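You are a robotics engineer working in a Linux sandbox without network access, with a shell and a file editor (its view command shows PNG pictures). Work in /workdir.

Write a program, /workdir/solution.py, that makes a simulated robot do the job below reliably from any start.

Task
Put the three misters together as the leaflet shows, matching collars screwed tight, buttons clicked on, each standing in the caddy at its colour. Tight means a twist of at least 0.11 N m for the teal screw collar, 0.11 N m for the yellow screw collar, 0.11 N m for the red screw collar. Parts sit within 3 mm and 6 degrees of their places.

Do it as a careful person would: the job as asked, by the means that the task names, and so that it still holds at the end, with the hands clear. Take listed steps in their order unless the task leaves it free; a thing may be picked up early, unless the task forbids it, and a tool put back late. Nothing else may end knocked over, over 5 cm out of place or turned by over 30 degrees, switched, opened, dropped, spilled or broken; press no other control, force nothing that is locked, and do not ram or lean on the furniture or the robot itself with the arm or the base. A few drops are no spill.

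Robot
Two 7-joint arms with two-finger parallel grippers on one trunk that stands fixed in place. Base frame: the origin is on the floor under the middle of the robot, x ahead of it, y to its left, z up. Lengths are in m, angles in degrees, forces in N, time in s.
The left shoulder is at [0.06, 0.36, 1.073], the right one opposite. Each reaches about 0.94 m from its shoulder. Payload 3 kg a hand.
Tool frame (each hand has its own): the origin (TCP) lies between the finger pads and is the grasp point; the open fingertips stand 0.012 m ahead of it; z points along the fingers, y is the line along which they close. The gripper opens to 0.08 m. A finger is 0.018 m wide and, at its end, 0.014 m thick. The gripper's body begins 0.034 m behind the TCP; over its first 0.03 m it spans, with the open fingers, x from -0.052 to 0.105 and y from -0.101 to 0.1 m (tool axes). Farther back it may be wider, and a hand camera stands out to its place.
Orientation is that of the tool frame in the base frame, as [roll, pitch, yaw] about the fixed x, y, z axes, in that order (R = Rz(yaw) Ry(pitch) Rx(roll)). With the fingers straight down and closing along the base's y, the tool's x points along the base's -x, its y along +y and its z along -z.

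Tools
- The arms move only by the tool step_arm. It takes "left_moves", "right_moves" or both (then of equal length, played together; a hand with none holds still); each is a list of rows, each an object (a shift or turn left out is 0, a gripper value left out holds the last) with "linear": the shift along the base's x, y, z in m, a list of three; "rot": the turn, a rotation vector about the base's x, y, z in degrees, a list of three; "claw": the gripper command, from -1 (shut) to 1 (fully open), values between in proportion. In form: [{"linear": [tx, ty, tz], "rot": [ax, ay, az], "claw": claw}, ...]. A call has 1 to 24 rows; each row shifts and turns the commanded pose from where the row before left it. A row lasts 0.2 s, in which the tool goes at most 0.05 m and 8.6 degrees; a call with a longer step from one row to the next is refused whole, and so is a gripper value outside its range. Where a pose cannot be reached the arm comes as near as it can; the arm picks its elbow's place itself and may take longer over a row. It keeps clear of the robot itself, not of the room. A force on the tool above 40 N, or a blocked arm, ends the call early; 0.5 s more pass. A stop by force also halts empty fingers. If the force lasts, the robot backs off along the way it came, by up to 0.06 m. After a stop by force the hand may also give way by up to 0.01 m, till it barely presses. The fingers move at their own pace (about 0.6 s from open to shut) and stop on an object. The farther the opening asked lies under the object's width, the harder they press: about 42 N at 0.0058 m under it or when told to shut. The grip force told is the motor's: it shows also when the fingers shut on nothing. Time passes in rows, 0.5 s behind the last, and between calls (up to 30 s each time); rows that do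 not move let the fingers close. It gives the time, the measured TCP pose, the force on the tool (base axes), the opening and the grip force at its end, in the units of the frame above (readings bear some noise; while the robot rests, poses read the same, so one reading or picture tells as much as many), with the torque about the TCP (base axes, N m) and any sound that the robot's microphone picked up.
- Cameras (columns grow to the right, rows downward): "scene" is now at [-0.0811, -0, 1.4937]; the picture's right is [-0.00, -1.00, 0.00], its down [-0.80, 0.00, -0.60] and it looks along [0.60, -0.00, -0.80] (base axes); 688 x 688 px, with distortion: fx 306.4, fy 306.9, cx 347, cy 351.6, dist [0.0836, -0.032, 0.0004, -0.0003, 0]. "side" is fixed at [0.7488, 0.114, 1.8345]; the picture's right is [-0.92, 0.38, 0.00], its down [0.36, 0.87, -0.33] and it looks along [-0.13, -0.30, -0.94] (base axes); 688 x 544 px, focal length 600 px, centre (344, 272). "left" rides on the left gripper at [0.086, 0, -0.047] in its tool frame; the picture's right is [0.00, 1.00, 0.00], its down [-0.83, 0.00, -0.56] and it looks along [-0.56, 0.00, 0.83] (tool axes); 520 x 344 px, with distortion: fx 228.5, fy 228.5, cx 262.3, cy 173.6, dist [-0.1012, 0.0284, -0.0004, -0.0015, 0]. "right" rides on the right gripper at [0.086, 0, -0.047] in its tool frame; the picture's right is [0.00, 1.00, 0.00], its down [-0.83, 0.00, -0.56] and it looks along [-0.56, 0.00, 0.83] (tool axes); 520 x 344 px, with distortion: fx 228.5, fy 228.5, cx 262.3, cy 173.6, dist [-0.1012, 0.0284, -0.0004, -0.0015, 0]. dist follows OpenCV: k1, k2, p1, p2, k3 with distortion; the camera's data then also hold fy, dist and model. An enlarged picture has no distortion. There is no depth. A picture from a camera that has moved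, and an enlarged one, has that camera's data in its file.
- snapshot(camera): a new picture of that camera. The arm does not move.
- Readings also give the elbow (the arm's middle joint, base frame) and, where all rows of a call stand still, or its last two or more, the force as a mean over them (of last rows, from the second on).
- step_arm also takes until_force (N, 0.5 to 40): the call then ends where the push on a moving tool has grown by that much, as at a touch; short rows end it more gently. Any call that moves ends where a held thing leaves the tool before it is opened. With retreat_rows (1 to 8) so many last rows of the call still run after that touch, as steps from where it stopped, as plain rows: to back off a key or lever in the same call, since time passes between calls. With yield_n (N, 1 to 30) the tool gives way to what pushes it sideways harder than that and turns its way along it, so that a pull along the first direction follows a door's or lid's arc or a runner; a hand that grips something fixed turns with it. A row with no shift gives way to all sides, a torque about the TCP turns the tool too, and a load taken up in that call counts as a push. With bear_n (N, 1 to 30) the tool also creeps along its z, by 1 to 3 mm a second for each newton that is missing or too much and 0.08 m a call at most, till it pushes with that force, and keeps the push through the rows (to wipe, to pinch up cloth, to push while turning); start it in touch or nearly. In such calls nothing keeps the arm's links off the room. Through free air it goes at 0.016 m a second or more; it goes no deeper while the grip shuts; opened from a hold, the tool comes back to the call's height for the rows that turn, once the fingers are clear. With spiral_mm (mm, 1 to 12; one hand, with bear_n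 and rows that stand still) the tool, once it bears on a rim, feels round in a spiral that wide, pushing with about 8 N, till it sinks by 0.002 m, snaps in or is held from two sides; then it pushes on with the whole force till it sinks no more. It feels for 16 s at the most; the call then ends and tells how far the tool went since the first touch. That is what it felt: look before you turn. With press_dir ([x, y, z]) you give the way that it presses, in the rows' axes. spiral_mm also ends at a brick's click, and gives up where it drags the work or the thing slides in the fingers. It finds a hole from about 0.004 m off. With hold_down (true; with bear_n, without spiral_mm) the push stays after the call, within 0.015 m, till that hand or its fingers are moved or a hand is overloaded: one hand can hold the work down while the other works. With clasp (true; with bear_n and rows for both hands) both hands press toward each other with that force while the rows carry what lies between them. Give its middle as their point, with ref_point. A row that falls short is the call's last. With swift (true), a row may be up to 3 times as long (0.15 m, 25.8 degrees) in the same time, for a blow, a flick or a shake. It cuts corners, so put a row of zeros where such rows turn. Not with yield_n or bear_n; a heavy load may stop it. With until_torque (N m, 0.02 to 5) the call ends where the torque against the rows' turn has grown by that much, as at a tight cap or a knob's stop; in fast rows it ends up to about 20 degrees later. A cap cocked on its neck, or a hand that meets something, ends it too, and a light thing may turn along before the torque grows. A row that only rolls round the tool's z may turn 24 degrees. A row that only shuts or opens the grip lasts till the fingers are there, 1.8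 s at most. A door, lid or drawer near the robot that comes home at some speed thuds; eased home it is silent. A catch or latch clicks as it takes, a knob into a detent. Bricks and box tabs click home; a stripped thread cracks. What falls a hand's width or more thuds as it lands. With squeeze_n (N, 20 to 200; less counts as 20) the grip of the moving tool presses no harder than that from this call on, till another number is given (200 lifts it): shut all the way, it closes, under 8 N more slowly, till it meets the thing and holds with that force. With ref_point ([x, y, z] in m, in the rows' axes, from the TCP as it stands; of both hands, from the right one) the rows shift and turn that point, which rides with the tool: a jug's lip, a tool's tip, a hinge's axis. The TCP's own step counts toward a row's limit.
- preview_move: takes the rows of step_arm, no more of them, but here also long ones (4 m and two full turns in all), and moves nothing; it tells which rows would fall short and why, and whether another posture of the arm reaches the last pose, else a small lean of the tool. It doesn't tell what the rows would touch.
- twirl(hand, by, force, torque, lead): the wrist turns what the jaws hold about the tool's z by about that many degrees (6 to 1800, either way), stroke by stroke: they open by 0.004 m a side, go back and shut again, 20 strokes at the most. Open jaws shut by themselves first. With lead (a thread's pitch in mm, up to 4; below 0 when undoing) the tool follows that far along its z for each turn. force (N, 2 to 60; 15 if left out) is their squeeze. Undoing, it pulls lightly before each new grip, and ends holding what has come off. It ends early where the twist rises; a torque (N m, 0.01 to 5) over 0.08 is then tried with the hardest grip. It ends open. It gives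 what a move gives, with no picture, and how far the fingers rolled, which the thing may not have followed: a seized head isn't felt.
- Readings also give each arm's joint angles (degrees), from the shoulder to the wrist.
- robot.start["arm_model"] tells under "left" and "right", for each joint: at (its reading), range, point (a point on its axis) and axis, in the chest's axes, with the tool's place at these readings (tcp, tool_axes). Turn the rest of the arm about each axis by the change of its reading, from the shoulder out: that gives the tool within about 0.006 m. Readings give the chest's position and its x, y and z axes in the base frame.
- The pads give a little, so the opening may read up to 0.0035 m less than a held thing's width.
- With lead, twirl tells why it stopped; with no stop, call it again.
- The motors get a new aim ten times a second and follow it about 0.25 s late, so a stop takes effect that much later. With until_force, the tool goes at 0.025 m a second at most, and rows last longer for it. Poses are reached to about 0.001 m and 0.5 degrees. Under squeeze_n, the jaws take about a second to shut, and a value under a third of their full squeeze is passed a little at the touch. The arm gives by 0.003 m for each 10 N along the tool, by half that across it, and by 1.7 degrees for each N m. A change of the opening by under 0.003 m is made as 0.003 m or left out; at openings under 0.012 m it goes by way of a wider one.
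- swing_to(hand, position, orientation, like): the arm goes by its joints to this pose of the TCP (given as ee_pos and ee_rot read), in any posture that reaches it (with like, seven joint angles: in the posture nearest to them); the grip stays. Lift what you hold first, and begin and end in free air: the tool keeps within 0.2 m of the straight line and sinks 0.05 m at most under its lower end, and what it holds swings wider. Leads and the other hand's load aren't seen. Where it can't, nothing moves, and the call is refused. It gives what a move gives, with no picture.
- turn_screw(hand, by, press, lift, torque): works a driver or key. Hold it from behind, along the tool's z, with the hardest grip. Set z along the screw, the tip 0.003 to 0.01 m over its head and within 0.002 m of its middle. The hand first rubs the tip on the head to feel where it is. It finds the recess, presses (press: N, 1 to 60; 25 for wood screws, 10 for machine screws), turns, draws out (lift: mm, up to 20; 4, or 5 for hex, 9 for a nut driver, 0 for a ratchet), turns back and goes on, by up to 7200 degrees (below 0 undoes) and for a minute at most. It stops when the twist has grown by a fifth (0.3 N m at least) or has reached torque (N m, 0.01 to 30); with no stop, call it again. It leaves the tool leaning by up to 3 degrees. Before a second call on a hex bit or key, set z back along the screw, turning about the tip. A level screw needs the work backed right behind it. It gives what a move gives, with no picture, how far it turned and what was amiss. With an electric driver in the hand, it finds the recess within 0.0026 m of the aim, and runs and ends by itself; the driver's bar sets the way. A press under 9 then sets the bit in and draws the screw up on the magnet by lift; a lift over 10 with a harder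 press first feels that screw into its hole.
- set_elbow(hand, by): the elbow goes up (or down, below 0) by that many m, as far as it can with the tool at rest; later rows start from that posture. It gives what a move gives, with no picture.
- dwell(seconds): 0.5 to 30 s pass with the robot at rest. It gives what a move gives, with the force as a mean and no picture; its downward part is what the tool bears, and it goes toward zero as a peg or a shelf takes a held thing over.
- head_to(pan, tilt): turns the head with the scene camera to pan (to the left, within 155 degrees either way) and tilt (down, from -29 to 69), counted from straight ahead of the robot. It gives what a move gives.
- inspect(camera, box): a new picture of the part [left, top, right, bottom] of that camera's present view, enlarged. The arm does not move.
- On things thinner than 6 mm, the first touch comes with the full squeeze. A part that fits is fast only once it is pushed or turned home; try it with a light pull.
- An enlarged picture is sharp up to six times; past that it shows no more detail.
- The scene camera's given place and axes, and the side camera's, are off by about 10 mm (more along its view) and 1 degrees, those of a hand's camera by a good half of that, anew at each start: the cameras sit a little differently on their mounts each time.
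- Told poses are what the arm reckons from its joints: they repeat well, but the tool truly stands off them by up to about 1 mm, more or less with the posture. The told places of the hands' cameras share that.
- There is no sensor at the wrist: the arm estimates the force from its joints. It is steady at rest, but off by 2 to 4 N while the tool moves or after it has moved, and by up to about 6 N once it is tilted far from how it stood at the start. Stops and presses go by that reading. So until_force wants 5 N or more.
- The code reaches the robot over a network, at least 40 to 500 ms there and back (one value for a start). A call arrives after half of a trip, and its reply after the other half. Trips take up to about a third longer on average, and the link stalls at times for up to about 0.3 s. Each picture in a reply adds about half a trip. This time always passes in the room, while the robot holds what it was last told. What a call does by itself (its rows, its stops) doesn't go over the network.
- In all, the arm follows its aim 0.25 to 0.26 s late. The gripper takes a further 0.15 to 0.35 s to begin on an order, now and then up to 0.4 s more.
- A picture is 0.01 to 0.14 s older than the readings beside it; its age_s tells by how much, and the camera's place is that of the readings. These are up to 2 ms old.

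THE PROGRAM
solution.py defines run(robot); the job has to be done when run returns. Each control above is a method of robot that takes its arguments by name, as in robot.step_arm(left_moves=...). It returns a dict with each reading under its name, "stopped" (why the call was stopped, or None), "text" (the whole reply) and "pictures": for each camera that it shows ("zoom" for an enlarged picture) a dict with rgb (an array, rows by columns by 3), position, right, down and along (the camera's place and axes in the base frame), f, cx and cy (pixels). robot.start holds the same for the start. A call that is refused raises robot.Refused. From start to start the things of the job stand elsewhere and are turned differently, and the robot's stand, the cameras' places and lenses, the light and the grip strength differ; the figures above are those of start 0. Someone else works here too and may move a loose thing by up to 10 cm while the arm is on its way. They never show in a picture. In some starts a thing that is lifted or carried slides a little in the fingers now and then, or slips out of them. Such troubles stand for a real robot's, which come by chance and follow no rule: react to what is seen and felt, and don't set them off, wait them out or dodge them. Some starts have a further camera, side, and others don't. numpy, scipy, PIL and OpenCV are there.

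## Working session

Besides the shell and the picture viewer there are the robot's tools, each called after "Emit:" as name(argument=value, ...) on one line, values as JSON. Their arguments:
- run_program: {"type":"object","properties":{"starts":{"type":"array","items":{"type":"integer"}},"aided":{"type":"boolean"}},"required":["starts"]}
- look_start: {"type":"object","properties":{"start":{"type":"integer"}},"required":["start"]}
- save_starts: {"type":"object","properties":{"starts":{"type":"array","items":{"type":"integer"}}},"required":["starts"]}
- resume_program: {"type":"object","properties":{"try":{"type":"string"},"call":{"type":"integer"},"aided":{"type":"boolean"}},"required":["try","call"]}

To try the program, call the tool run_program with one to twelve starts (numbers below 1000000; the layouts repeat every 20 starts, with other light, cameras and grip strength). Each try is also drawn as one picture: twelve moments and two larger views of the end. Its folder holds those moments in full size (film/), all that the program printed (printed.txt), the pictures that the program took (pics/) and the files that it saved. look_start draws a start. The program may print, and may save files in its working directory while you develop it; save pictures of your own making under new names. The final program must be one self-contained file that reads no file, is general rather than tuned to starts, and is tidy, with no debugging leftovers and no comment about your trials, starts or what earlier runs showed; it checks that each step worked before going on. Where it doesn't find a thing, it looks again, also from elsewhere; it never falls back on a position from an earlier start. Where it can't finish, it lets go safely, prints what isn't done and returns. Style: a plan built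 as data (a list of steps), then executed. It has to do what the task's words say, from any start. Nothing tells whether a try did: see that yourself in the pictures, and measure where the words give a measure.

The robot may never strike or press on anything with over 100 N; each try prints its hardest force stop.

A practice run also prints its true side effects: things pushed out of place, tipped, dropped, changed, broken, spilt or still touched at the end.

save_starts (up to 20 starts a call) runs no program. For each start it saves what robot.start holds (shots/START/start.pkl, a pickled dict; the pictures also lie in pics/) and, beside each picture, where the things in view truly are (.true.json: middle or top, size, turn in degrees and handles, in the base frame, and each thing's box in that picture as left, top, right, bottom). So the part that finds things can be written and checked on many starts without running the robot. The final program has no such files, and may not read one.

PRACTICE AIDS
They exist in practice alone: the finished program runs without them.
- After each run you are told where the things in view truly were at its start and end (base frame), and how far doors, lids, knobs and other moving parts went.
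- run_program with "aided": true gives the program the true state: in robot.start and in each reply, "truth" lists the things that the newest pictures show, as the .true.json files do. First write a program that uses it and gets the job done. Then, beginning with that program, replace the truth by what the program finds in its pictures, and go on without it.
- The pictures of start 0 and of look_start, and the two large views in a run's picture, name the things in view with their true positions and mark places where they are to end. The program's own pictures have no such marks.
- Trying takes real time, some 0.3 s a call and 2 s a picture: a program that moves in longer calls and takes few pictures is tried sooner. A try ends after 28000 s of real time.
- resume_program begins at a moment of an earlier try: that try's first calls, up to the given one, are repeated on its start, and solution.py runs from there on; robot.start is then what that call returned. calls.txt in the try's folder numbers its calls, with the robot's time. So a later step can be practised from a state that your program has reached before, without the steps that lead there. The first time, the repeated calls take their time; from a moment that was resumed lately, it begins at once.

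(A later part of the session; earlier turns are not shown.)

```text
truly, parts that move: pail's wire loop turns from 0 (shut) to 85 (open) degrees: -0 at the start, -0 to -0 on the way, -0 at the end
3 0.6] [-2.9 -0.8  0. ]
 1234.5   #89 CAPPED 0.66 [711.3  90.7 895. ] shift [0.4 0.1 0. ] true spray pump d [ 0.7 -0.7] z [0.817, 0.931] tilt 0
 1234.5 == click a button onto the teal mister
 1234.5 pick the teal mister's button left -80 0
 1249.0   #90 BUTTON 1.00 [581.6 -15.1 800. ] shift [ 1.6  2.4 -0. ] true spray button d [ 0.4 -0.9] z [0.8, 0.815] tilt 0
 1249.0      paint 0.93
 1259.3   grip left 15.2 [ -0.    0.  -15.4] F 20
 1265.1   #91 hold button 1.00 [ -0.    0.  -15.4] d [ 0.4  0.1 -0.3] dtilt 0.7 z 951.6 true spray button d [ 0.4 -0.6] z [0.952, 0.967] tilt 0
 1267.2   #92 CAPPED 0.69 [605.8 166.9 895.1] shift [ 0.2 -0.   0.1] true spray pump d [ 0.2 -0.9] z [0.817, 0.931] tilt 0
 1285.3 HEARD snap
 1287.0   lower True h -64 [ 0.7  0.1 -1.3] [-0.9  1.3 -1.3]
 1292.9   #93 BUTTON 0.96 [606.4 166.6 923. ] shift [ 0.8 -0.3 -0. ] true spray button d [ 0.6 -0.6] z [0.923, 0.938] tilt 0
 1292.9 == click a button onto the yellow mister
 1292.9 pick the yellow mister's button left -86 0
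 1301.2   #94 BUTTON 0.95 [564.4  55.6 800. ] shift [-0.6  0.6 -0. ] true spray button d [-0.4 -0.6] z [0.8, 0.815] tilt 0
 1301.2      paint 0.97
 1313.4   grip left 14.5 [  0.   -0.  -14.8] F 20
 1320.2   #95 hold button 1.00 [  0.   -0.  -14.8] d [ 0.7  0.1 -0.4] dtilt 0.6 z 951.7 true spray button d [ 0. -0.] z [0.952, 0.967] tilt 0
 1322.0   #96 CAPPED 0.74 [658.  129.6 895. ] shift [-0.3  0.9  0. ] true spray pump d [ 1.  -0.6] z [0.817, 0.931] tilt 0
 1329.2 HEARD snap
 1330.9   lower True h -66 [ 0.2 -0.7 -1.2] [-0.3  1.5 -1.6]
 1337.3   #97 BUTTON 0.93 [658.3 129.  923. ] shift [ 0.1  0.3 -0. ] true spray button d [-0.3 -1. ] z [0.923, 0.938] tilt 0
 1337.3 == click a button onto the red mister
 1337.3 pick the red mister's button left 49 7
 1352.7   #98 BUTTON 1.00 [439.   90.5 800. ] shift [-1.   0.5  0. ] true spray button d [ 0.  -0.5] z [0.8, 0.815] tilt 0
 1352.7      paint 0.74
 1366.9   grip left 15.2 [  0.3   0.  -16.1] F 20
 1379.5   #99 hold button 1.00 [  0.3   0.  -16.1] d [0.4 0.1 0.1] dtilt 0.4 z 952.1 true spray button d [-0.1  0. ] z [0.953, 0.968] tilt 0
 1381.2   #100 CAPPED 0.62 [711.  91. 895.] shift [0.2 0.5 0. ] true spray pump d [ 1. -1.] z [0.817, 0.931] tilt 0
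 1389.6   lower True h -67 [ 1.1 -0.8 -0.1] [ 1.2  1.2 -0.3]
 1391.8 HEARD snap
 1398.2   #101 BUTTON 1.00 [711.   91.4 923. ] shift [ 0.2  0.8 -0. ] true spray button d [-0.  -1.4] z [0.923, 0.938] tilt 0
All three misters are put together and stand in the caddy.
 1402.8 end

start 26: the simulator could not run this start; take another

start 28: the program ran to its end; ended at 1550 s after 1016 calls; force stops 0; side effects: none; picture: runs/020_start28/film.png
truly, at the start (base frame, m): wooden caddy middle [0.732, 0.035, 0.816], turned -37.0 degrees; teal mister bottle middle [0.852, -0.067, 0.849], turned -45.0 degrees; spray pump middle [0.57, 0.102, 0.867], turned -49.0 degrees; yellow mister bottle middle [0.717, -0.102, 0.849], turned 61.0 degrees; spray pump middle [0.604, 0.131, 0.867], turned -49.0 degrees; red mister bottle middle [0.587, -0.026, 0.849], turned -27.0 degrees; spray pump middle [0.638, 0.161, 0.867], turned -49.0 degrees; teal screw collar middle [0.922, -0.103, 0.808], turned -77.0 degrees; spray button middle [0.558, -0.072, 0.807], turned 168.0 degrees; yellow screw collar middle [0.825, -0.124, 0.808], turned 111.0 degrees; spray button middle [0.665, -0.027, 0.807], turned 83.0 degrees; red screw collar middle [0.781, -0.242, 0.808], turned -102.0 degrees; spray button middle [0.754, -0.138, 0.807], turned -128.0 degrees; pail's wire loop middle [0.751, 0.316, 0.898], turned to -0.0 degrees (shut 0.0, open 85.0); drying stand middle [0.604, 0.131, 0.85], turned 41.0 degrees; wide wash brush middle [0.778, 0.431, 0.901], turned -55.0 degrees
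truly, at the end (base frame, m): wooden caddy middle [0.732, 0.035, 0.816], turned -37.0 degrees; teal mister bottle middle [0.685, 0.082, 0.857], turned 146.0 degrees; spray pump middle [0.685, 0.082, 0.874], turned 98.0 degrees; yellow mister bottle middle [0.736, 0.041, 0.857], turned 180.0 degrees; spray pump middle [0.737, 0.041, 0.874], turned 67.0 degrees; red mister bottle middle [0.789, 0.001, 0.857], turned -152.0 degrees; spray pump middle [0.789, 0.002, 0.874], turned -108.0 degrees; teal screw collar middle [0.685, 0.082, 0.903], turned 96.0 degrees; spray button middle [0.685, 0.082, 0.931], turned 174.0 degrees; yellow screw collar middle [0.736, 0.041, 0.903], turned -100.0 degrees; spray button middle [0.789, 0.002, 0.931], turned 52.0 degrees; red screw collar middle [0.789, 0.001, 0.903], turned 165.0 degrees; spray button middle [0.736, 0.041, 0.931], turned -144.0 degrees
truly, parts that move: pail's wire loop turns from 0 (shut) to 85 (open) degrees: -0 at the start, -0 to -0 on the way, -0 at the end
9.4   #96 CAPPED 0.54 [787.6   2.2 895.1] shift [ 0.1 -0.3  0.1] true spray pump d [ 0.4 -0.2] z [0.817, 0.931] tilt 0
 1379.4 == click a button onto the teal mister
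 1379.4 pick the teal mister's button right 75 0
 1390.8   #97 BUTTON 0.95 [557.2 -71.4 800. ] shift [-0.3  1.1 -0. ] true spray button d [ 0.8 -0.6] z [0.8, 0.815] tilt 0
 1390.8      paint 0.98
 1400.1   grip right 14.8 [ -0.   -0.  -15.4] F 41
 1406.9   #98 hold button 1.00 [ -0.   -0.  -15.4] d [ 0.6 -0.1 -0.4] dtilt 0.6 z 951.6 true spray button d [ 0.5 -1. ] z [0.952, 0.967] tilt 0
 1408.6   #99 CAPPED 0.65 [684.3  82.7 895. ] shift [-0.3  0.9 -0. ] true spray pump d [ 0.7 -0.7] z [0.817, 0.931] tilt 0
 1424.0 HEARD snap
 1425.7   lower True h 80 [ 0.4  0.3 -1.4] [ 1.2 -1.1  0.1]
 1431.6   #100 BUTTON 0.99 [684.   82.2 923. ] shift [-0.6  0.4 -0. ] true spray button d [ 1.  -0.2] z [0.923, 0.938] tilt 0
 1431.6 == click a button onto the yellow mister
 1431.6 pick the yellow mister's button right 62 7
 1441.6   #101 BUTTON 0.99 [ 753.6 -137.   800. ] shift [ 1.1  0.5 -0. ] true spray button d [ 0.4 -1. ] z [0.8, 0.815] tilt 0
 1441.6      paint 0.76
 1453.8   grip right 14.9 [ -0.1  -0.  -16.3] F 41
 1460.1   #102 hold button 0.73 [ -0.1  -0.  -16.3] d [ 0.1 -0.1 -0.4] dtilt 0.2 z 951.9 true spray button d [ 0.  -1.1] z [0.952, 0.967] tilt 0
 1461.9   #103 CAPPED 0.68 [735.5  41.9 895. ] shift [-0.6 -0.3  0. ] true spray pump d [ 1.5 -0.9] z [0.817, 0.931] tilt 0
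 1477.2 HEARD snap
 1482.0   lower True h 45 [ 1.3  0.  -1. ] [ 0.4 -1.3 -0.6]
 1487.7   #104 BUTTON 0.99 [735.8  41.9 923. ] shift [-0.2 -0.2 -0. ] true spray button d [ 0.2 -0.9] z [0.923, 0.938] tilt 0
 1487.7 == click a button onto the red mister
 1487.7 pick the red mister's button right 63 14
 1498.4   #105 BUTTON 0.97 [664.1 -26.4 799.9] shift [-0.9  1.1 -0.1] true spray button d [ 0.9 -0.6] z [0.8, 0.815] tilt 0
 1498.4      paint 0.99
 1511.5   grip right 14.5 [  0.5  -0.  -16.9] F 41
 1517.9   #106 hold button 1.00 [  0.5  -0.  -16.9] d [ 0.1 -0.1  0.1] dtilt 0.6 z 952.8 true spray button d [ 0.8 -0.6] z [0.953, 0.968] tilt 0
 1519.8   #107 CAPPED 0.65 [787.6   2.2 895.1] shift [ 0.1 -0.3  0.1] true spray pump d [ 0.4 -0.2] z [0.817, 0.931] tilt 0
 1535.4 HEARD snap
 1538.2   lower True h 31 [ 1.   0.2 -1.2] [ 0.4 -0.1  0.4]
 1544.3   #108 BUTTON 0.97 [787.6   2.4 922.9] shift [ 0.  -0.1 -0.1] true spray button d [ 1.4 -0.4] z [0.923, 0.938] tilt 0
All three misters are put together and stand in the caddy.
 1550.2 end

start 31: the program ran to its end; ended at 1508 s after 903 calls; force stops 0; side effects: none; picture: runs/020_start31/film.png
truly, at the start (base frame, m): wooden caddy middle [0.657, 0.098, 0.816], turned -54.0 degrees; teal mister bottle middle [0.73, -0.065, 0.849], turned 179.0 degrees; spray pump middle [0.481, 0.141, 0.867], turned -47.0 degrees; yellow mister bottle middle [0.533, 0.088, 0.849], turned 125.0 degrees; spray pump middle [0.514, 0.172, 0.867], turned -47.0 degrees; red mister bottle middle [0.648, -0.13, 0.849], turned -133.0 degrees; spray pump middle [0.547, 0.203, 0.867], turned -47.0 degrees; teal screw collar middle [0.774, -0.015, 0.808], turned 79.0 degrees; spray button middle [0.64, -0.061, 0.807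], turned 98.0 degrees; yellow screw collar middle [0.748, -0.147, 0.808], turned 34.0 degrees; spray button middle [0.619, 0.021, 0.807], turned -89.0 degrees; red screw collar middle [0.827, -0.12, 0.808], turned -27.0 degrees; spray button middle [0.555, -0.025, 0.807], turned -131.0 degrees; drying stand middle [0.514, 0.172, 0.85], turned 43.0 degrees; pail's wire loop middle [0.68, 0.387, 0.898], turned to -0.0 degrees (shut 0.0, open 85.0); wide wash brush middle [0.708, 0.502, 0.901], turned -55.0 degrees
truly, at the end (base frame, m): wooden caddy middle [0.657, 0.098, 0.816], turned -54.0 degrees; teal mister bottle middle [0.624, 0.155, 0.857], turned -32.0 degrees; spray pump middle [0.624, 0.155, 0.874], turned 96.0 degrees; yellow mister bottle middle [0.663, 0.102, 0.857], turned -112.0 degrees; spray pump middle [0.663, 0.102, 0.874], turned 71.0 degrees; red mister bottle middle [0.701, 0.051, 0.857], turned 16.0 degrees; spray pump middle [0.701, 0.05, 0.874], turned 81.0 degrees; teal screw collar middle [0.624, 0.155, 0.903], turned -107.0 degrees; spray button middle [0.663, 0.102, 0.931], turned 108.0 degrees; yellow screw collar middle [0.663, 0.102, 0.903], turned 45.0 degrees; spray button middle [0.701, 0.05, 0.931], turned -71.0 degrees; red screw collar middle [0.701, 0.051, 0.903], turned -117.0 degrees; spray button middle [0.624, 0.155, 0.931], turned -120.0 degrees
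truly, parts that move: pail's wire loop turns from 0 (shut) to 85 (open) degrees: -0 at the start, -0 to -0 on the way, -0 at the end
 0.5 -2.3  2.3]
 1336.6   #100 CAPPED 0.64 [701.5  50.2 895.1] shift [-0.2  0.8  0.1] true spray pump d [ 0.5 -0.2] z [0.817, 0.931] tilt 0
 1336.6 == click a button onto the teal mister
 1336.6 pick the teal mister's button right 79 0
 1349.9   #101 BUTTON 0.95 [554.8 -25.8 800. ] shift [-0.2 -0.8  0. ] true spray button d [0.2 0.8] z [0.8, 0.815] tilt 0
 1349.9      paint 0.98
 1364.5   grip right 14.8 [ -0.2   0.  -14.7] F 33
 1370.9   #102 hold button 1.00 [ -0.2   0.  -14.7] d [ 0.6  0.1 -0.6] dtilt 0.2 z 951.0 true spray button d [0.2 0.4] z [0.951, 0.967] tilt 1
 1372.8   #103 CAPPED 0.70 [624.5 154.1 895. ] shift [-0.7 -0.4  0. ] true spray pump d [0.5 0.9] z [0.817, 0.931] tilt 0
 1390.5   lower True h 87 [-0.2  0.4  0. ] [-2.  -1.9  2.2]
 1392.7 HEARD snap
 1398.9   #104 BUTTON 0.95 [623.8 154.  923. ] shift [-1.4 -0.5  0. ] true spray button d [0.2 1. ] z [0.923, 0.938] tilt 0
 1398.9 == click a button onto the yellow mister
 1398.9 pick the yellow mister's button right 72 0
 1410.8   #105 BUTTON 0.94 [639.5 -61.9 800. ] shift [-0.5  0.6  0. ] true spray button d [0.5 0.9] z [0.8, 0.815] tilt 0
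 1410.8      paint 0.99
 1416.1   grip right 14.6 [ -0.1   0.  -14.8] F 33
 1421.8   #106 hold button 0.96 [ -0.1   0.  -14.8] d [ 0.5  0.  -0.2] dtilt 0.3 z 951.5 true spray button d [-0.  -0.2] z [0.952, 0.967] tilt 0
 1423.7   #107 CAPPED 0.73 [662.7 102.3 895.1] shift [-0.8  0.3  0.1] true spray pump d [0.3 1.7] z [0.817, 0.931] tilt 0
 1440.1 HEARD snap
 1443.3   lower True h 82 [-0.   0.6 -1.2] [ 0.7 -1.5  1.9]
 1449.6   #108 BUTTON 1.00 [662.9 101.8 923. ] shift [-0.5 -0.2  0. ] true spray button d [0.1 0.2] z [0.923, 0.938] tilt 0
 1449.6 == click a button onto the red mister
 1449.6 pick the red mister's button right 59 0
 1457.7   #109 BUTTON 0.82 [618.5  20.6 800. ] shift [ 1.  -1.9 -0. ] true spray button d [0.5 0.4] z [0.8, 0.815] tilt 0
 1457.7      paint 0.99
 1468.7   grip right 14.8 [  0.2   0.  -14.7] F 33
 1478.0   #110 hold button 0.93 [  0.2   0.  -14.7] d [ 0.6  0.  -0. ] dtilt 0.4 z 951.7 true spray button d [0.  0.2] z [0.952, 0.967] tilt 0
 1480.2   #111 CAPPED 0.64 [701.4  49.9 895.1] shift [-0.3  0.4  0.1] true spray pump d [0.6 0.1] z [0.817, 0.931] tilt 0
 1492.3 HEARD snap
 1497.0   lower True h 77 [ 0.8  0.3 -1.1] [ 0.1 -1.   1.4]
 1503.0   #112 BUTTON 0.95 [701.3  49.6 923. ] shift [-0.5  0.2  0. ] true spray button d [-0.3  0.4] z [0.923, 0.938] tilt 0
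All three misters are put together and stand in the caddy.
 1508.3 end

start 33: the program ran to its end; ended at 1542 s after 833 calls; force stops 0; side effects: none; picture: runs/020_start33/film.png
truly, at the start (base frame, m): wooden caddy middle [0.541, 0.008, 0.816], turned -62.0 degrees; teal mister bottle middle [0.622, -0.126, 0.849], turned -1.0 degrees; spray pump middle [0.421, 0.103, 0.867], turned -45.0 degrees; yellow mister bottle middle [0.708, -0.07, 0.849], turned -41.0 degrees; spray pump middle [0.453, 0.134, 0.867], turned -45.0 degrees; red mister bottle middle [0.687, -0.312, 0.849], turned 78.0 degrees; spray pump middle [0.484, 0.166, 0.867], turned -45.0 degrees; teal screw collar middle [0.74, -0.122, 0.808], turned -21.0 degrees; spray button middle [0.373, 0.011, 0.807], turned -48.0 degrees; yellow screw collar middle [0.602, -0.213, 0.808], turned -21.0 degrees; spray button middle [0.458, -0.049, 0.807], turned -161.0 degrees; red screw collar middle [0.717, -0.186, 0.808], turned -51.0 degrees; spray button middle [0.522, -0.146, 0.807], turned 99.0 degrees; drying stand middle [0.453, 0.134, 0.85], turned 45.0 degrees; pail's wire loop middle [0.61, 0.316, 0.898], turned to -0.0 degrees (shut 0.0, open 85.0); wide wash brush middle [0.637, 0.431, 0.901], turned -55.0 degrees
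truly, at the end (base frame, m): wooden caddy middle [0.541, 0.008, 0.816], turned -62.0 degrees; teal mister bottle middle [0.517, 0.069, 0.857], turned 132.0 degrees; spray pump middle [0.517, 0.069, 0.874], turned 73.0 degrees; yellow mister bottle middle [0.549, 0.011, 0.857], turned 90.0 degrees; spray pump middle [0.549, 0.011, 0.874], turned 58.0 degrees; red mister bottle middle [0.579, -0.046, 0.857], turned -131.0 degrees; spray pump middle [0.579, -0.046, 0.874], turned 58.0 degrees; teal screw collar middle [0.517, 0.069, 0.903], turned 14.0 degrees; spray button middle [0.579, -0.046, 0.931], turned -67.0 degrees; yellow screw collar middle [0.549, 0.011, 0.903], turned -82.0 degrees; spray button middle [0.549, 0.011, 0.931], turned -121.0 degrees; red screw collar middle [0.579, -0.046, 0.903], turned -45.0 degrees; spray button middle [0.517, 0.069, 0.931], turned 117.0 degrees
truly, parts that move: pail's wire loop turns from 0 (shut) to 85 (open) degrees: -0 at the start, -0 to -0 on the way, -0 at the end
.2  1.9  2.3]
 1359.8   #85 CAPPED 0.79 [578.4 -45.9 895.1] shift [ 0.3 -0.   0.1] true spray pump d [ 0.6 -0.1] z [0.817, 0.931] tilt 0
 1359.8 == click a button onto the teal mister
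 1359.8 pick the teal mister's button right 70 0
 1371.5   #86 BUTTON 1.00 [ 521.4 -145.4  800. ] shift [ 1.4 -0.4 -0. ] true spray button d [ 0.6 -0.6] z [0.8, 0.815] tilt 0
 1371.5      paint 0.96
 1378.5   grip right 14.9 [  0.2  -0.  -15.9] F 34
 1389.2   #87 hold button 1.00 [  0.2  -0.  -15.9] d [ 0.5 -0.  -0.3] dtilt 0.2 z 951.2 true spray button d [ 0.7 -0.7] z [0.951, 0.966] tilt 0
 1392.6   #88 CAPPED 0.68 [516.7  69.2 895.1] shift [-0.5  0.2  0.1] true spray pump d [ 1.3 -0.2] z [0.817, 0.931] tilt 0
 1413.1 HEARD snap
 1415.5   lower True h 88 [ 0.   0.5 -1. ] [-1.5  0.7  1.2]
 1422.1   #89 BUTTON 0.95 [516.6  69.7 923. ] shift [-0.6  0.7  0. ] true spray button d [ 0.4 -0.7] z [0.923, 0.938] tilt 0
 1422.1 == click a button onto the yellow mister
 1422.1 pick the yellow mister's button right 52 0
 1430.3   #90 BUTTON 0.97 [457.7 -49.  800. ] shift [ 0.2  1.  -0. ] true spray button d [0.3 0. ] z [0.8, 0.815] tilt 0
 1430.3      paint 0.83
 1444.0   grip right 14.7 [ -0.2   0.  -15.2] F 34
 1455.0   #91 hold button 0.96 [ -0.2   0.  -15.2] d [-2.7 -0.  -0.7] dtilt 0.8 z 952.2 true spray button d [ 0.1 -0.2] z [0.952, 0.967] tilt 0
 1457.5   #92 CAPPED 0.55 [548.   11.3 895. ] shift [ 0.3 -0.3  0. ] true spray pump d [ 1.  -0.3] z [0.817, 0.931] tilt 0
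 1471.4 HEARD snap
 1474.9   lower True h 82 [ 0.9  0.5 -1.1] [-0.5  1.2  1.2]
 1481.6   #93 BUTTON 0.96 [548.6  11.5 923.1] shift [ 0.9 -0.   0.1] true spray button d [ 0.4 -0.5] z [0.923, 0.938] tilt 0
 1481.6 == click a button onto the red mister
 1481.6 pick the red mister's button right 95 0
 1490.5   #94 BUTTON 1.00 [372.8  11.6 800. ] shift [ 0.3 -0.9  0. ] true spray button d [ 0.2 -0.6] z [0.8, 0.815] tilt 0
 1490.5      paint 0.92
 1506.0   grip right 15.0 [ -0.3   0.  -14.5] F 34
 1516.3   #95 hold button 0.96 [ -0.3   0.  -14.5] d [ 0.1 -0.1 -0. ] dtilt 0.7 z 951.9 true spray button d [ 0.7 -0.6] z [0.952, 0.967] tilt 0
 1519.5   #96 CAPPED 0.78 [578.6 -45.8 895.1] shift [0.5 0.1 0.1] true spray pump d [ 0.4 -0.2] z [0.817, 0.931] tilt 0
 1530.4 HEARD snap
 1530.4   lower True h 76 [ 0.7  0.2 -0.5] [-2.   0.5 -0.3]
 1537.1   #97 BUTTON 1.00 [578.8 -45.9 923. ] shift [0.7 0.  0. ] true spray button d [ 0.2 -0.1] z [0.923, 0.938] tilt 0
All three misters are put together and stand in the caddy.
 1541.9 end

start 34: the program ran to its end; ended at 921 s after 590 calls; force stops 0; side effects: none; picture: runs/020_start34/film.png
truly, at the start (base frame, m): wooden caddy middle [0.678, 0.104, 0.816], turned 71.0 degrees; teal mister bottle middle [0.502, 0.077, 0.849], turned -51.0 degrees; spray pump middle [0.435, 0.192, 0.867], turned -62.0 degrees; yellow mister bottle middle [0.766, 0.025, 0.849], turned 124.0 degrees; spray pump middle [0.475, 0.212, 0.867], turned -62.0 degrees; red mister bottle middle [0.548, -0.039, 0.849], turned 85.0 degrees; spray pump middle [0.515, 0.233, 0.867], turned -62.0 degrees; teal screw collar middle [0.838, -0.022, 0.808], turned -93.0 degrees; spray button middle [0.483, 0.019, 0.807], turned -132.0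 degrees; yellow screw collar middle [0.605, -0.069, 0.808], turned 139.0 degrees; spray button middle [0.547, 0.135, 0.807], turned -23.0 degrees; red screw collar middle [0.664, -0.092, 0.808], turned -60.0 degrees; spray button middle [0.729, -0.067, 0.807], turned -163.0 degrees; pail's wire loop middle [0.645, 0.422, 0.898], turned to -0.0 degrees (shut 0.0, open 85.0); drying stand middle [0.475, 0.212, 0.85], turned 28.0 degrees; wide wash brush middle [0.672, 0.538, 0.901], turned -55.0 degrees
truly, at the end (base frame, m): wooden caddy middle [0.678, 0.104, 0.816], turned 71.0 degrees; teal mister bottle middle [0.65, 0.045, 0.857], turned 79.0 degrees; spray pump middle [0.649, 0.044, 0.874], turned 58.0 degrees; yellow mister bottle middle [0.662, 0.113, 0.868], turned 20.0 degrees; spray pump middle [0.658, 0.115, 0.884], turned -159.0 degrees; red mister bottle middle [0.691, 0.169, 0.857], turned 107.0 degrees; spray pump middle [0.692, 0.169, 0.874], turned -66.0 degrees; teal screw collar middle [0.65, 0.045, 0.903], turned -52.0 degrees; spray button middle [0.483, 0.019, 0.807], turned -132.0 degrees; yellow screw collar middle [0.653, 0.12, 0.913], turned -160.0 degrees; spray button middle [0.547, 0.135, 0.807], turned -23.0 degrees; red screw collar middle [0.664, -0.092, 0.808], turned -60.0 degrees; spray button middle [0.729, -0.067, 0.807], turned -163.0 degrees; drying stand middle [0.475, 0.212, 0.85], turned 28.0 degrees
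truly, parts that move: pail's wire loop turns from 0 (shut) to 85 (open) degrees: -0 at the start, -0 to -0 on the way, -0 at the end
t 28.2 [ -0.1   0.  -16.3] F 43
  854.6 STOP step_arm stopped in row 3 (right hand): the held thing left the tool; the commanded pose is now the measured one
twist the yellow collar tight: the right arm was stopped: stopped in row 3 (right hand): the held thing left the tool; the commanded pose is now the measured one
  854.6 LOST ["the yellow mister's bottle", "the yellow mister's pump", "the yellow mister's collar"] [('right', array([670. , 107. , 955.3]), 10.3), ('left', array([ 349.9,  499.7, 1219.8]), 80.0)]
        teal mister bottle [650.  45. 857.] [0.808, 0.907] 0
        yellow mister bottle [674. 102. 881.] [0.83, 0.933] 5
        red mister bottle [691. 169. 857.] [0.808, 0.907] 0
  920.3 read caddy [670.2 106.6  71.4] stand (array([0.5, 0.2, 0.8]), 27.0) leaflet (array([ 882.7, -352.7,  800. ]), np.float64(-46.0)) bare 926
         the yellow mister's bottle None 
         the yellow mister's pump [475. 210. 900.] true spray pump d [183. -95.]
         the yellow mister's collar None 
         the red mister's collar [662.5 -92.5 800. ] true red screw collar d [1.5 0.5]
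         the teal mister's button [547.5 135.  800. ] true spray button d [-0.5 -0. ]
         the yellow mister's button [482.5  17.5 800. ] true spray button d [0.5 1.5]
         the red mister's button [727.5 -67.5 800. ] true spray button d [1.5 0.5]
Traceback (most recent call last):
  File "solution.py", line 1836, in run
    try: _run(robot)
         ~~~~^^^^^^^
  File "solution.py", line 1726, in run
    if (blocked or not attempt(job, step)) and not step.optional:
                       ~~~~~~~^^^^^^^^^^^
  File "solution.py", line 1833, in attempt
    _say('==',step.text); r=_attempt(job,step); _pk.dump(LOG,open('log.pkl','wb')); return r
                            ~~~~~~~~^^^^^^^^^^
  File "solution.py", line 1714, in attempt
    step.action(job, *[step.colour] * bool(step.colour))
    ~~~~~~~~~~~^^^^^^^^^^^^^^^^^^^^^^^^^^^^^^^^^^^^^^^^^
  File "solution.py", line 1602, in tighten
    arm = self.take_collar(colour)
  File "solution.py", line 1555, in take_collar
    choices.append((cost[i, j], arm, arm.headings(collar.foot)[j], TILTS[i]))
                                     ~~~~~~~~~~~~^^^^^^^^^^^^^
  File "solution.py", line 761, in headings
    return np.sort(bearing(point - self.shoulder) + self.sign * np.arange(-195, 106, 10))[::-1]
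                           ~~~~~~^~~~~~~~~~~~~~~
TypeError: unsupported operand type(s) for -: 'NoneType' and 'float'
  920.3 end

start 35: the program ran to its end; ended at 1548 s after 865 calls; force stops 0; side effects: none; picture: runs/020_start35/film.png
truly, at the start (base frame, m): wooden caddy middle [0.685, 0.011, 0.816], turned -40.0 degrees; teal mister bottle middle [0.631, -0.104, 0.849], turned -94.0 degrees; spray pump middle [0.517, 0.097, 0.867], turned -31.0 degrees; yellow mister bottle middle [0.537, 0.006, 0.849], turned 142.0 degrees; spray pump middle [0.54, 0.135, 0.867], turned -31.0 degrees; red mister bottle middle [0.433, 0.039, 0.849], turned 114.0 degrees; spray pump middle [0.564, 0.174, 0.867], turned -31.0 degrees; teal screw collar middle [0.82, -0.089, 0.808], turned -40.0 degrees; spray button middle [0.486, -0.015, 0.807], turned 68.0 degrees; yellow screw collar middle [0.654, -0.206, 0.808], turned 50.0 degrees; spray button middle [0.553, -0.053, 0.807], turned 110.0 degrees; red screw collar middle [0.771, -0.244, 0.808], turned -57.0 degrees; spray button middle [0.673, -0.146, 0.807], turned -177.0 degrees; pail's wire loop middle [0.68, 0.316, 0.898], turned to -0.0 degrees (shut 0.0, open 85.0); drying stand middle [0.54, 0.135, 0.85], turned 59.0 degrees; wide wash brush middle [0.708, 0.431, 0.901], turned -55.0 degrees
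truly, at the end (base frame, m): wooden caddy middle [0.685, 0.011, 0.816], turned -41.0 degrees; teal mister bottle middle [0.642, 0.059, 0.857], turned 43.0 degrees; spray pump middle [0.641, 0.059, 0.874], turned 82.0 degrees; yellow mister bottle middle [0.69, 0.017, 0.857], turned -85.0 degrees; spray pump middle [0.69, 0.017, 0.874], turned 80.0 degrees; red mister bottle middle [0.74, -0.025, 0.857], turned -136.0 degrees; spray pump middle [0.74, -0.026, 0.874], turned 78.0 degrees; teal screw collar middle [0.642, 0.059, 0.903], turned 127.0 degrees; spray button middle [0.74, -0.026, 0.931], turned 36.0 degrees; yellow screw collar middle [0.69, 0.017, 0.903], turned -29.0 degrees; spray button middle [0.641, 0.059, 0.931], turned 111.0 degrees; red screw collar middle [0.74, -0.025, 0.903], turned 177.0 degrees; spray button middle [0.69, 0.017, 0.931], turned -166.0 degrees
truly, parts that move: pail's wire loop turns from 0 (shut) to 85 (open) degrees: -0 at the start, -0 to -0 on the way, -0 at the end
[-0.9  0.2  0.9]
 1357.9   #87 CAPPED 0.70 [740.5 -25.7 895. ] shift [ 0.  -0.3  0. ] true spray pump d [-0.5 -0.3] z [0.817, 0.931] tilt 0
 1357.9 == click a button onto the teal mister
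 1357.9 pick the teal mister's button right 76 0
 1372.4   #88 BUTTON 0.97 [553.8 -53.3 799.9] shift [ 1.3 -0.8 -0.1] true spray button d [-0.8  0.3] z [0.8, 0.815] tilt 0
 1372.4      paint 1.00
 1383.8   grip right 15.0 [ -0.   0. -15.] F 27
 1393.7   #89 hold button 1.00 [ -0.   0. -15.] d [ 0.9  0.  -0.5] dtilt 0.4 z 950.9 true spray button d [-0.2  0.1] z [0.951, 0.966] tilt 0
 1396.0   #90 CAPPED 0.64 [641.9  59.5 895.1] shift [-0.   0.   0.1] true spray pump d [-0.9 -0.5] z [0.817, 0.931] tilt 0
 1412.7   lower True h 80 [ 0.7  0.4 -0.4] [-1.8  1.7  2.8]
 1415.0 HEARD snap
 1422.1   #91 BUTTON 1.00 [642.   59.2 923. ] shift [-0.  -0.3  0. ] true spray button d [-1.  -0.2] z [0.923, 0.938] tilt 0
 1422.1 == click a button onto the yellow mister
 1422.1 pick the yellow mister's button right 64 0
 1432.2   #92 BUTTON 1.00 [ 673.4 -146.4  800. ] shift [ 0.9  1.1 -0. ] true spray button d [-0.4  0.4] z [0.8, 0.815] tilt 0
 1432.2      paint 1.00
 1449.1   grip right 14.8 [ -0.  -0. -15.] F 27
 1455.7   #93 hold button 1.00 [ -0.  -0. -15.] d [ 0.2  0.1 -0.3] dtilt 0.4 z 952.4 true spray button d [-0.5  0.2] z [0.953, 0.968] tilt 0
 1458.0   #94 CAPPED 0.75 [690.4  16.7 895.1] shift [-0.9 -0.4  0.1] true spray pump d [-0.4  0.3] z [0.817, 0.931] tilt 0
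 1468.2 HEARD snap
 1470.1   lower True h 75 [ 0.6 -0.  -1.3] [-1.3  0.8  0.1]
 1477.1   #95 BUTTON 1.00 [690.6  16.6 923. ] shift [-0.7 -0.5  0. ] true spray button d [-0.6  0.4] z [0.923, 0.938] tilt 0
 1477.1 == click a button onto the red mister
 1477.1 pick the red mister's button right 103 0
 1486.2   #96 BUTTON 0.90 [487.1 -15.2 799.9] shift [-0.4 -0.2 -0.1] true spray button d [-1.1  0.2] z [0.8, 0.815] tilt 0
 1486.2      paint 0.97
 1501.8   grip right 15.1 [ -0.1   0.  -15.6] F 27
 1512.2   #97 hold button 0.96 [ -0.1   0.  -15.6] d [ 0.7  0.1 -0.5] dtilt 0.8 z 951.1 true spray button d [-0.6  0.2] z [0.951, 0.966] tilt 0
 1514.4   #98 CAPPED 0.72 [740.7 -25.7 895. ] shift [ 0.2 -0.3  0. ] true spray pump d [-0.7 -0.3] z [0.817, 0.931] tilt 0
 1533.3   lower True h 71 [ 0.6  0.5 -0.1] [-1.   1.5  1.1]
 1535.7 HEARD snap
 1542.5   #99 BUTTON 0.94 [740.9 -25.8 923. ] shift [ 0.5 -0.4 -0. ] true spray button d [-0.9 -0.2] z [0.923, 0.938] tilt 0
All three misters are put together and stand in the caddy.
 1548.2 end

start 36: the program ran to its end; ended at 1325 s after 825 calls; force stops 0; side effects: none; picture: runs/020_start36/film.png
truly, at the start (base frame, m): wooden caddy middle [0.531, -0.078, 0.816], turned -44.0 degrees; teal mister bottle middle [0.483, -0.213, 0.849], turned 63.0 degrees; spray pump middle [0.383, -0.013, 0.867], turned -43.0 degrees; yellow mister bottle middle [0.655, -0.162, 0.849], turned -98.0 degrees; spray pump middle [0.413, 0.02, 0.867], turned -43.0 degrees; red mister bottle middle [0.521, -0.266, 0.849], turned 144.0 degrees; spray pump middle [0.444, 0.053, 0.867], turned -43.0 degrees; teal screw collar middle [0.727, -0.211, 0.808], turned -30.0 degrees; spray button middle [0.366, -0.128, 0.807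], turned -145.0 degrees; yellow screw collar middle [0.62, -0.267, 0.808], turned -76.0 degrees; spray button middle [0.49, -0.145, 0.807], turned 143.0 degrees; red screw collar middle [0.708, -0.301, 0.808], turned -42.0 degrees; spray button middle [0.59, -0.223, 0.807], turned -8.0 degrees; pail's wire loop middle [0.574, 0.21, 0.898], turned to -0.0 degrees (shut 0.0, open 85.0); wide wash brush middle [0.602, 0.325, 0.901], turned -55.0 degrees; drying stand middle [0.413, 0.02, 0.85], turned 47.0 degrees
truly, at the end (base frame, m): wooden caddy middle [0.531, -0.078, 0.816], turned -44.0 degrees; teal mister bottle middle [0.49, -0.028, 0.857], turned -161.0 degrees; spray pump middle [0.49, -0.028, 0.874], turned 74.0 degrees; yellow mister bottle middle [0.537, -0.072, 0.857], turned 50.0 degrees; spray pump middle [0.537, -0.072, 0.874], turned 79.0 degrees; red mister bottle middle [0.583, -0.118, 0.857], turned -79.0 degrees; spray pump middle [0.583, -0.118, 0.874], turned 58.0 degrees; teal screw collar middle [0.49, -0.028, 0.903], turned -13.0 degrees; spray button middle [0.537, -0.072, 0.931], turned 169.0 degrees; yellow screw collar middle [0.537, -0.072, 0.903], turned -178.0 degrees; spray button middle [0.583, -0.118, 0.931], turned 151.0 degrees; red screw collar middle [0.583, -0.118, 0.903], turned -20.0 degrees; spray button middle [0.49, -0.028, 0.931], turned 15.0 degrees
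truly, parts that move: pail's wire loop turns from 0 (shut) to 85 (open) degrees: -0 at the start, -0 to -0 on the way, -0 at the end
2.9]
 1168.4   #86 CAPPED 0.82 [ 583.2 -118.   895. ] shift [-0.4 -0.4  0. ] true spray pump d [-0.2  0. ] z [0.817, 0.931] tilt 0
 1168.4 == click a button onto the teal mister
 1168.4 pick the teal mister's button right 59 0
 1177.5   #87 BUTTON 1.00 [ 589.8 -223.3  800. ] shift [-0.2 -0.8 -0. ] true spray button d [0.2 0.3] z [0.8, 0.815] tilt 0
 1177.5      paint 0.96
 1190.1   grip right 14.5 [ -0.9   0.  -15.8] F 37
 1199.2   #88 hold button 1.00 [ -0.9   0.  -15.8] d [ 0.3 -0.1 -0.1] dtilt 0.4 z 951.9 true spray button d [-0.1  0. ] z [0.952, 0.967] tilt 0
 1201.7   #89 CAPPED 0.62 [489.6 -27.6 895.1] shift [-0.4 -0.2  0.1] true spray pump d [0.4 0.6] z [0.817, 0.931] tilt 0
 1214.4 HEARD snap
 1216.1   lower True h 82 [ 0.1  0.5 -1.1] [1.6 1.1 2.2]
 1221.9   #90 BUTTON 0.98 [490.  -27.5 923. ] shift [ 0.  -0.1  0. ] true spray button d [-0.  -0.5] z [0.923, 0.938] tilt 0
 1221.9 == click a button onto the yellow mister
 1221.9 pick the yellow mister's button right 122 0
 1229.4   #91 BUTTON 0.95 [ 366.3 -127.5  800. ] shift [ 1.3 -0.  -0. ] true spray button d [-0.3 -0.5] z [0.8, 0.815] tilt 0
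 1229.4      paint 0.99
 1238.1   grip right 14.9 [ -0.1   0.  -15.1] F 38
 1244.7   #92 hold button 1.00 [ -0.1   0.  -15.1] d [ 0.6 -0.1 -0.4] dtilt 0.7 z 951.2 true spray button d [-0.4 -0. ] z [0.951, 0.966] tilt 0
 1246.8   #93 CAPPED 0.74 [536.8 -71.8 895.1] shift [-0.   0.7  0.1] true spray pump d [ 0.2 -0.2] z [0.817, 0.931] tilt 0
 1262.0 HEARD snap
 1263.7   lower True h 76 [ 0.6  0.5 -1.2] [ 1.  -0.9  2.6]
 1270.6   #94 BUTTON 0.97 [536.9 -72.1 923. ] shift [0.1 0.5 0. ] true spray button d [0.1 0.1] z [0.923, 0.938] tilt 0
 1270.6 == click a button onto the red mister
 1270.6 pick the red mister's button right 61 0
 1279.0   #95 BUTTON 0.89 [ 490.2 -145.1  800. ] shift [ 0.2 -0.1 -0. ] true spray button d [-0.2  0.1] z [0.8, 0.815] tilt 0
 1279.0      paint 0.99
 1288.4   grip right 14.9 [ -0.2  -0.  -15.8] F 37
 1298.2   #96 hold button 0.96 [ -0.2  -0.  -15.8] d [ 0.5 -0.1  0. ] dtilt 0.4 z 952.3 true spray button d [ 0.1 -0.3] z [0.953, 0.968] tilt 0
 1300.4   #97 CAPPED 0.75 [ 583.2 -118.1  895. ] shift [-0.4 -0.5  0. ] true spray pump d [-0.2  0.1] z [0.817, 0.931] tilt 0
 1312.8 HEARD snap
 1314.4   lower True h 69 [ 0.6  0.8 -1.4] [1.1 0.  3.5]
 1320.6   #98 BUTTON 0.99 [ 583.6 -117.9  923. ] shift [-0.  -0.2  0. ] true spray button d [-0.6 -0.1] z [0.923, 0.938] tilt 0
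All three misters are put together and stand in the caddy.
 1324.8 end

start 39: the program ran to its end; ended at 1797 s after 1057 calls; force stops 0; side effects: none; picture: runs/020_start39/film.png
truly, at the start (base frame, m): wooden caddy middle [0.62, 0.081, 0.816], turned -56.0 degrees; teal mister bottle middle [0.713, -0.086, 0.849], turned 120.0 degrees; spray pump middle [0.457, 0.136, 0.867], turned -44.0 degrees; yellow mister bottle middle [0.766, -0.032, 0.849], turned -10.0 degrees; spray pump middle [0.488, 0.168, 0.867], turned -44.0 degrees; red mister bottle middle [0.637, -0.112, 0.849], turned -60.0 degrees; spray pump middle [0.519, 0.201, 0.867], turned -44.0 degrees; teal screw collar middle [0.813, -0.104, 0.808], turned -163.0 degrees; spray button middle [0.45, 0.034, 0.807], turned -153.0 degrees; yellow screw collar middle [0.676, -0.187, 0.808], turned 15.0 degrees; spray button middle [0.582, 0.001, 0.807], turned 80.0 degrees; red screw collar middle [0.751, -0.166, 0.808], turned -120.0 degrees; spray button middle [0.56, -0.077, 0.807], turned -57.0 degrees; pail's wire loop middle [0.645, 0.352, 0.898], turned to -0.0 degrees (shut 0.0, open 85.0); drying stand middle [0.488, 0.168, 0.85], turned 46.0 degrees; wide wash brush middle [0.672, 0.467, 0.901], turned -55.0 degrees
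truly, at the end (base frame, m): wooden caddy middle [0.621, 0.082, 0.816], turned -56.0 degrees; teal mister bottle middle [0.591, 0.139, 0.857], turned -117.0 degrees; spray pump middle [0.591, 0.139, 0.874], turned 72.0 degrees; yellow mister bottle middle [0.628, 0.086, 0.857], turned 166.0 degrees; spray pump middle [0.628, 0.085, 0.874], turned 133.0 degrees; red mister bottle middle [0.664, 0.032, 0.857], turned 86.0 degrees; spray pump middle [0.664, 0.032, 0.874], turned 75.0 degrees; teal screw collar middle [0.591, 0.139, 0.903], turned 135.0 degrees; spray button middle [0.664, 0.032, 0.931], turned 151.0 degrees; yellow screw collar middle [0.628, 0.086, 0.903], turned 14.0 degrees; spray button middle [0.628, 0.085, 0.931], turned 106.0 degrees; red screw collar middle [0.664, 0.032, 0.903], turned -87.0 degrees; spray button middle [0.591, 0.139, 0.931], turned -44.0 degrees
truly, parts that move: pail's wire loop turns from 0 (shut) to 85 (open) degrees: -0 at the start, -0 to -0 on the way, -0 at the end
5  0.1]
 1646.6   #131 CAPPED 0.88 [663.8  32.3 895. ] shift [0.1 0.  0. ] true spray pump d [ 0.2 -0.3] z [0.817, 0.931] tilt 0
 1646.6 == click a button onto the teal mister
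 1646.6 pick the teal mister's button right 74 0
 1654.8   #132 BUTTON 0.99 [560.  -77.1 800. ] shift [ 0.   0.4 -0. ] true spray button d [-0.   0.1] z [0.8, 0.815] tilt 0
 1654.8      paint 0.97
 1668.1   grip right 15.1 [  0.5  -0.  -15.4] F 25
 1674.0   #133 hold button 1.00 [  0.5  -0.  -15.4] d [ 0.5 -0.1 -0.3] dtilt 0.4 z 952.0 true spray button d [-0.2 -0.2] z [0.952, 0.967] tilt 0
 1675.9   #134 CAPPED 0.66 [590.5 139.3 895.1] shift [-0.3 -0.6  0.1] true spray pump d [0.5 0.7] z [0.817, 0.931] tilt 0
 1692.2 HEARD snap
 1692.2   lower True h 88 [-0.1  0.1 -1.1] [-2.2  1.  -1.3]
 1698.1   #135 BUTTON 0.99 [590.8 139.  923. ] shift [-0.1 -1.  -0. ] true spray button d [0.2 0. ] z [0.923, 0.938] tilt 0
 1698.1 == click a button onto the yellow mister
 1698.1 pick the yellow mister's button right 59 0
 1705.5   #136 BUTTON 0.95 [581.8   1.3 800. ] shift [-0.7 -1.2 -0. ] true spray button d [ 0.2 -0.3] z [0.8, 0.815] tilt 0
 1705.5      paint 0.96
 1711.5   grip right 14.4 [  0.4   0.  -15.4] F 25
 1721.6   #137 hold button 0.96 [  0.4   0.  -15.4] d [-0.1 -0.1 -0.6] dtilt 0.3 z 951.5 true spray button d [ 0.1 -0.2] z [0.952, 0.967] tilt 0
 1723.5   #138 CAPPED 0.81 [627.8  86.2 895.1] shift [0.5 0.1 0.1] true spray pump d [ 0.2 -0.2] z [0.817, 0.931] tilt 0
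 1733.5 HEARD snap
 1735.2   lower True h 83 [ 0.2  0.8 -1.3] [-2.2 -0.4  1.3]
 1741.2   #139 BUTTON 1.00 [627.8  85.4 923. ] shift [ 0.5 -0.7  0. ] true spray button d [ 0.2 -0.4] z [0.923, 0.938] tilt 0
 1741.2 == click a button onto the red mister
 1741.2 pick the red mister's button right 130 0
 1751.6   #140 BUTTON 0.97 [450.2  34.  800. ] shift [ 0.2 -1.  -0. ] true spray button d [-0.2 -0. ] z [0.8, 0.815] tilt 0
 1751.6      paint 0.98
 1756.5   grip right 14.8 [ -0.2   0.  -15.5] F 24
 1765.7   #141 hold button 0.93 [ -0.2   0.  -15.5] d [ 0.5 -0.1 -0.3] dtilt 0.5 z 951.4 true spray button d [-0.   0.2] z [0.952, 0.967] tilt 0
 1767.7   #142 CAPPED 0.79 [663.9  32.1 895.1] shift [ 0.2 -0.1  0.1] true spray pump d [ 0.1 -0.1] z [0.817, 0.931] tilt 0
 1784.0   lower True h 78 [ 0.7  0.6 -0.3] [-2.9 -1.5  1.2]
 1786.0 HEARD snap
 1792.0   #143 BUTTON 1.00 [664.2  32.5 923. ] shift [0.5 0.2 0. ] true spray button d [-0.2 -0.5] z [0.923, 0.938] tilt 0
All three misters are put together and stand in the caddy.
 1797.1 end
```

```bash
cd /workdir; for s in 21 23 24 28 31 33 34 35 36 39; do echo "--- $s"; grep -n "STOP\|LOST\|^[a-z]\|lower False\|HEARD [^s]\|twist \[" runs/020_start$s/printed.txt | cut -c1-230; done
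```

```text
--- 21
103:  716.2   twist [ 0 15 -1 20  6 12 -6 20  0 18 22 23 46 50 58] rel -88 rel -94 hand -10
129:  963.0   twist [-24 -15 -28  -8 -22  -3 -18  -5 -23  -4  -4  10  16  22  19] rel -87 rel -94 hand -10
155: 1201.8   twist [-26   0 -18   2 -26  -2 -20   3 -30  -5  -4   4   3   6   4   6   3  16  23  18  15] rel 60 rel 52 hand -22
--- 23
24:  162.1 STOP step_arm stopped in row 1 (left hand): the force on the tool passed its limit at 42 N (the readings are from after the stop); the commanded pose is now the measured one
25:bring out small parts that would be shut in: the left arm was stopped: stopped in row 1 (left hand): the force on the tool passed its limit at 42 N (the readings are from after the stop); the commanded pose is now the measured 
26:  168.2 STOP step_arm stopped in row 1 (left hand): the force on the tool passed its limit at 43 N (the readings are from after the stop); the commanded pose is now the measured one
27:  171.7 STOP step_arm stopped in row 1 (left hand): the force on the tool passed its limit at 44 N (the readings are from after the stop); the commanded pose is now the measured one
28:  171.7 LOST ["the yellow mister's button"] [('right', array([ 351.1, -498.5, 1219. ]), 80.1), ('left', array([598.7, 159.2, 852.1]), 14.8)]
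134:  906.7   twist [-20   2 -20  -3 -18   3 -15  -1 -16  10  11   4   4  -5  -4   6  11  12  18  15  16  34] rel -158 rel -164 hand -23
160: 1166.6   twist [-13  11 -10  12 -11   8  -9   3 -19  -1   3   0   0  -4  -5   4  14  25  30  36  46] rel 29 rel 21 hand -22
186: 1457.0   twist [-11   9  -8   6 -12   8 -12   6 -13   0  12  12  21  22  24  24  20  22  16  18  14   7   3   7  26] rel -51 rel -58 hand -30
213:click a button onto the red mister: the right arm does not reach [0.6 0.2 0.9]
219:click a button onto the red mister: the hand met something over the red mister's button
--- 24
103:  645.5   twist [-38 -22 -32 -12 -38 -16 -34 -20 -32 -16 -14 -24 -24 -22  -4  -3   2   6   6] rel 47 rel 42 hand -18
129:  870.6   twist [-5 24  0 19 -2 20 -4 18  8 22 26 10 24 30 40 46 46] rel 103 rel 99 hand -14
132:  897.3   lower False h -66 [ 0.1 -0.1  4.1] [-0.9  0.4 -0.9]
164: 1199.5   twist [ 1 24  0 20 -6 21  2 14 -3 22 20 20 14 18 16 28 30 36 49 41] rel -18 rel -25 hand -20
--- 28
109:  703.6   twist [ -2  19  -4  26   1  18 -11  14  -3  24  29  38  27  23  20   6  27  31  36  40  38] rel -43 rel -51 hand -22
138:  957.3   twist [14 30 20 28 24 36 19 48 31 39 40 44 44 57 60 65 60] rel 88 rel 80 hand -14
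188: 1339.1   twist [-15  -1 -19   1 -20   2 -11   8  -6  12  20  24  32  37  38] rel -37 rel -43 hand -10
--- 31
103:  674.7   twist [ 9 24 -1 16  0 17 -8 11 -5 16 21 20 18 12 13 24 33 37 48 61] rel -67 rel -76 hand -20
113:  744.5 STOP step_arm stopped in row 1 (right hand): the held thing left the tool; the commanded pose is now the measured one
114:start the yellow collar on its thread: the right arm was stopped: stopped in row 1 (right hand): the held thing left the tool; the commanded pose is now the measured one
115:  744.5 LOST ["the yellow mister's collar"] [('right', array([ 747. , -147.7,  853.2]), 0.0), ('left', array([ 350.4,  498.5, 1220.2]), 79.8)]
145: 1014.8   twist [  6  11  -8  12  -2  20 -11  16   2  16  12  25  40  35  49] rel 164 rel 158 hand -9
174: 1295.2   twist [-2  5 -7  6 10 18  1  2  0 -2 18 24 18 16 18 10 12 32 38 44 44] rel -125 rel -132 hand -22
--- 33
103:  760.0   twist [ 8 26 28 36 16 23 11 23 21 29 44 44 40 53 53 72] rel -111 rel -118 hand -12
129: 1033.0   twist [16 25 34 38 30 38 28 39 31 36 38 55 58 38 56 66 67 74] rel -165 rel -172 hand -16
155: 1320.0   twist [14 18 26 16 22 38 17 32 29 36 36 33 52 70 60 50] rel 94 rel 87 hand -12
--- 34
109:  647.1   twist [ 12  18  -3  14 -12   8 -14   6 -11  16  14  32  30  51  56] rel -121 rel -130 hand -10
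137:  854.6 STOP step_arm stopped in row 3 (right hand): the held thing left the tool; the commanded pose is now the measured one
138:twist the yellow collar tight: the right arm was stopped: stopped in row 3 (right hand): the held thing left the tool; the commanded pose is now the measured one
139:  854.6 LOST ["the yellow mister's bottle", "the yellow mister's pump", "the yellow mister's collar"] [('right', array([670. , 107. , 955.3]), 10.3), ('left', array([ 349.9,  499.7, 1219.8]), 80.0)]
--- 35
103:  740.7   twist [-8 14 -6 16  4 18  6 19  0 24 18 26 24 30 35 34 34 34 48] rel 91 rel 84 hand -17
129:  985.6   twist [-6  8 -6 14  0 22  8 30  8 20 15 14 26 38 38 50 52] rel 61 rel 56 hand -14
161: 1311.8   twist [ 5 28  6 20 -3 17 -8 14 -7 16 14 15  4 15 18 22 34 32 32 36 18 36 42 53] rel -39 rel -47 hand -28
--- 36
103:  642.8   twist [-15   1 -16   6 -12   6  -8  -3  -4   7  16  24  26  23  32] rel 156 rel 149 hand -9
129:  876.7   twist [-12   0 -10  -4 -10   0 -18 -11 -20   6  20  22  15   7   5   4  18  16  26  24  34] rel 138 rel 131 hand -21
158: 1136.5   twist [-10  14 -14   1 -24  -2 -20 -20 -20   2   8   9  20  26  24] rel 66 rel 59 hand -10
--- 39
25:  130.7 STOP step_arm stopped in row 3 (right hand): the held thing left the tool; the commanded pose is now the measured one
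26:stand the teal bottle in the caddy: the right arm was stopped: stopped in row 3 (right hand): the held thing left the tool; the commanded pose is now the measured one
27:  130.7 LOST ["the teal mister's bottle"] [('right', array([662.7,   6.6, 946.3]), 0.0), ('left', array([ 350.5,  500.9, 1220.2]), 79.9)]
74:  368.5 STOP step_arm stopped in row 5 (right hand): the held thing left the tool; the commanded pose is now the measured one
75:put a pump into the teal bottle: the right arm was stopped: stopped in row 5 (right hand): the held thing left the tool; the commanded pose is now the measured one
76:  368.5 LOST ["the teal mister's pump"] [('right', array([456. , 135.4, 988.3]), 0.0), ('left', array([ 350. ,  500.7, 1220.8]), 32.8)]
103:put a pump into the yellow bottle: the yellow mister's pump does not sit in the fingers as it should
161: 1004.2   twist [ 0 20 -4 26  2 25  3 29 12 34 39 44 44 46 56] rel -101 rel -108 hand -10
187: 1289.3   twist [ 14  31   6  22   5  21   0  19 -11  15  16  12  12  18  25  30  22  38  41  50  26  30  30  28  32  24  27  23  16  20  16  14   8  22  26  35  57  38  40] rel -142 rel -153 hand -58
219: 1610.8   twist [  2  22  -3  22  -2  20 -12  14 -18  14  12   8   6   5  17  27  29  40  40  38] rel -167 rel -173 hand -20
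```

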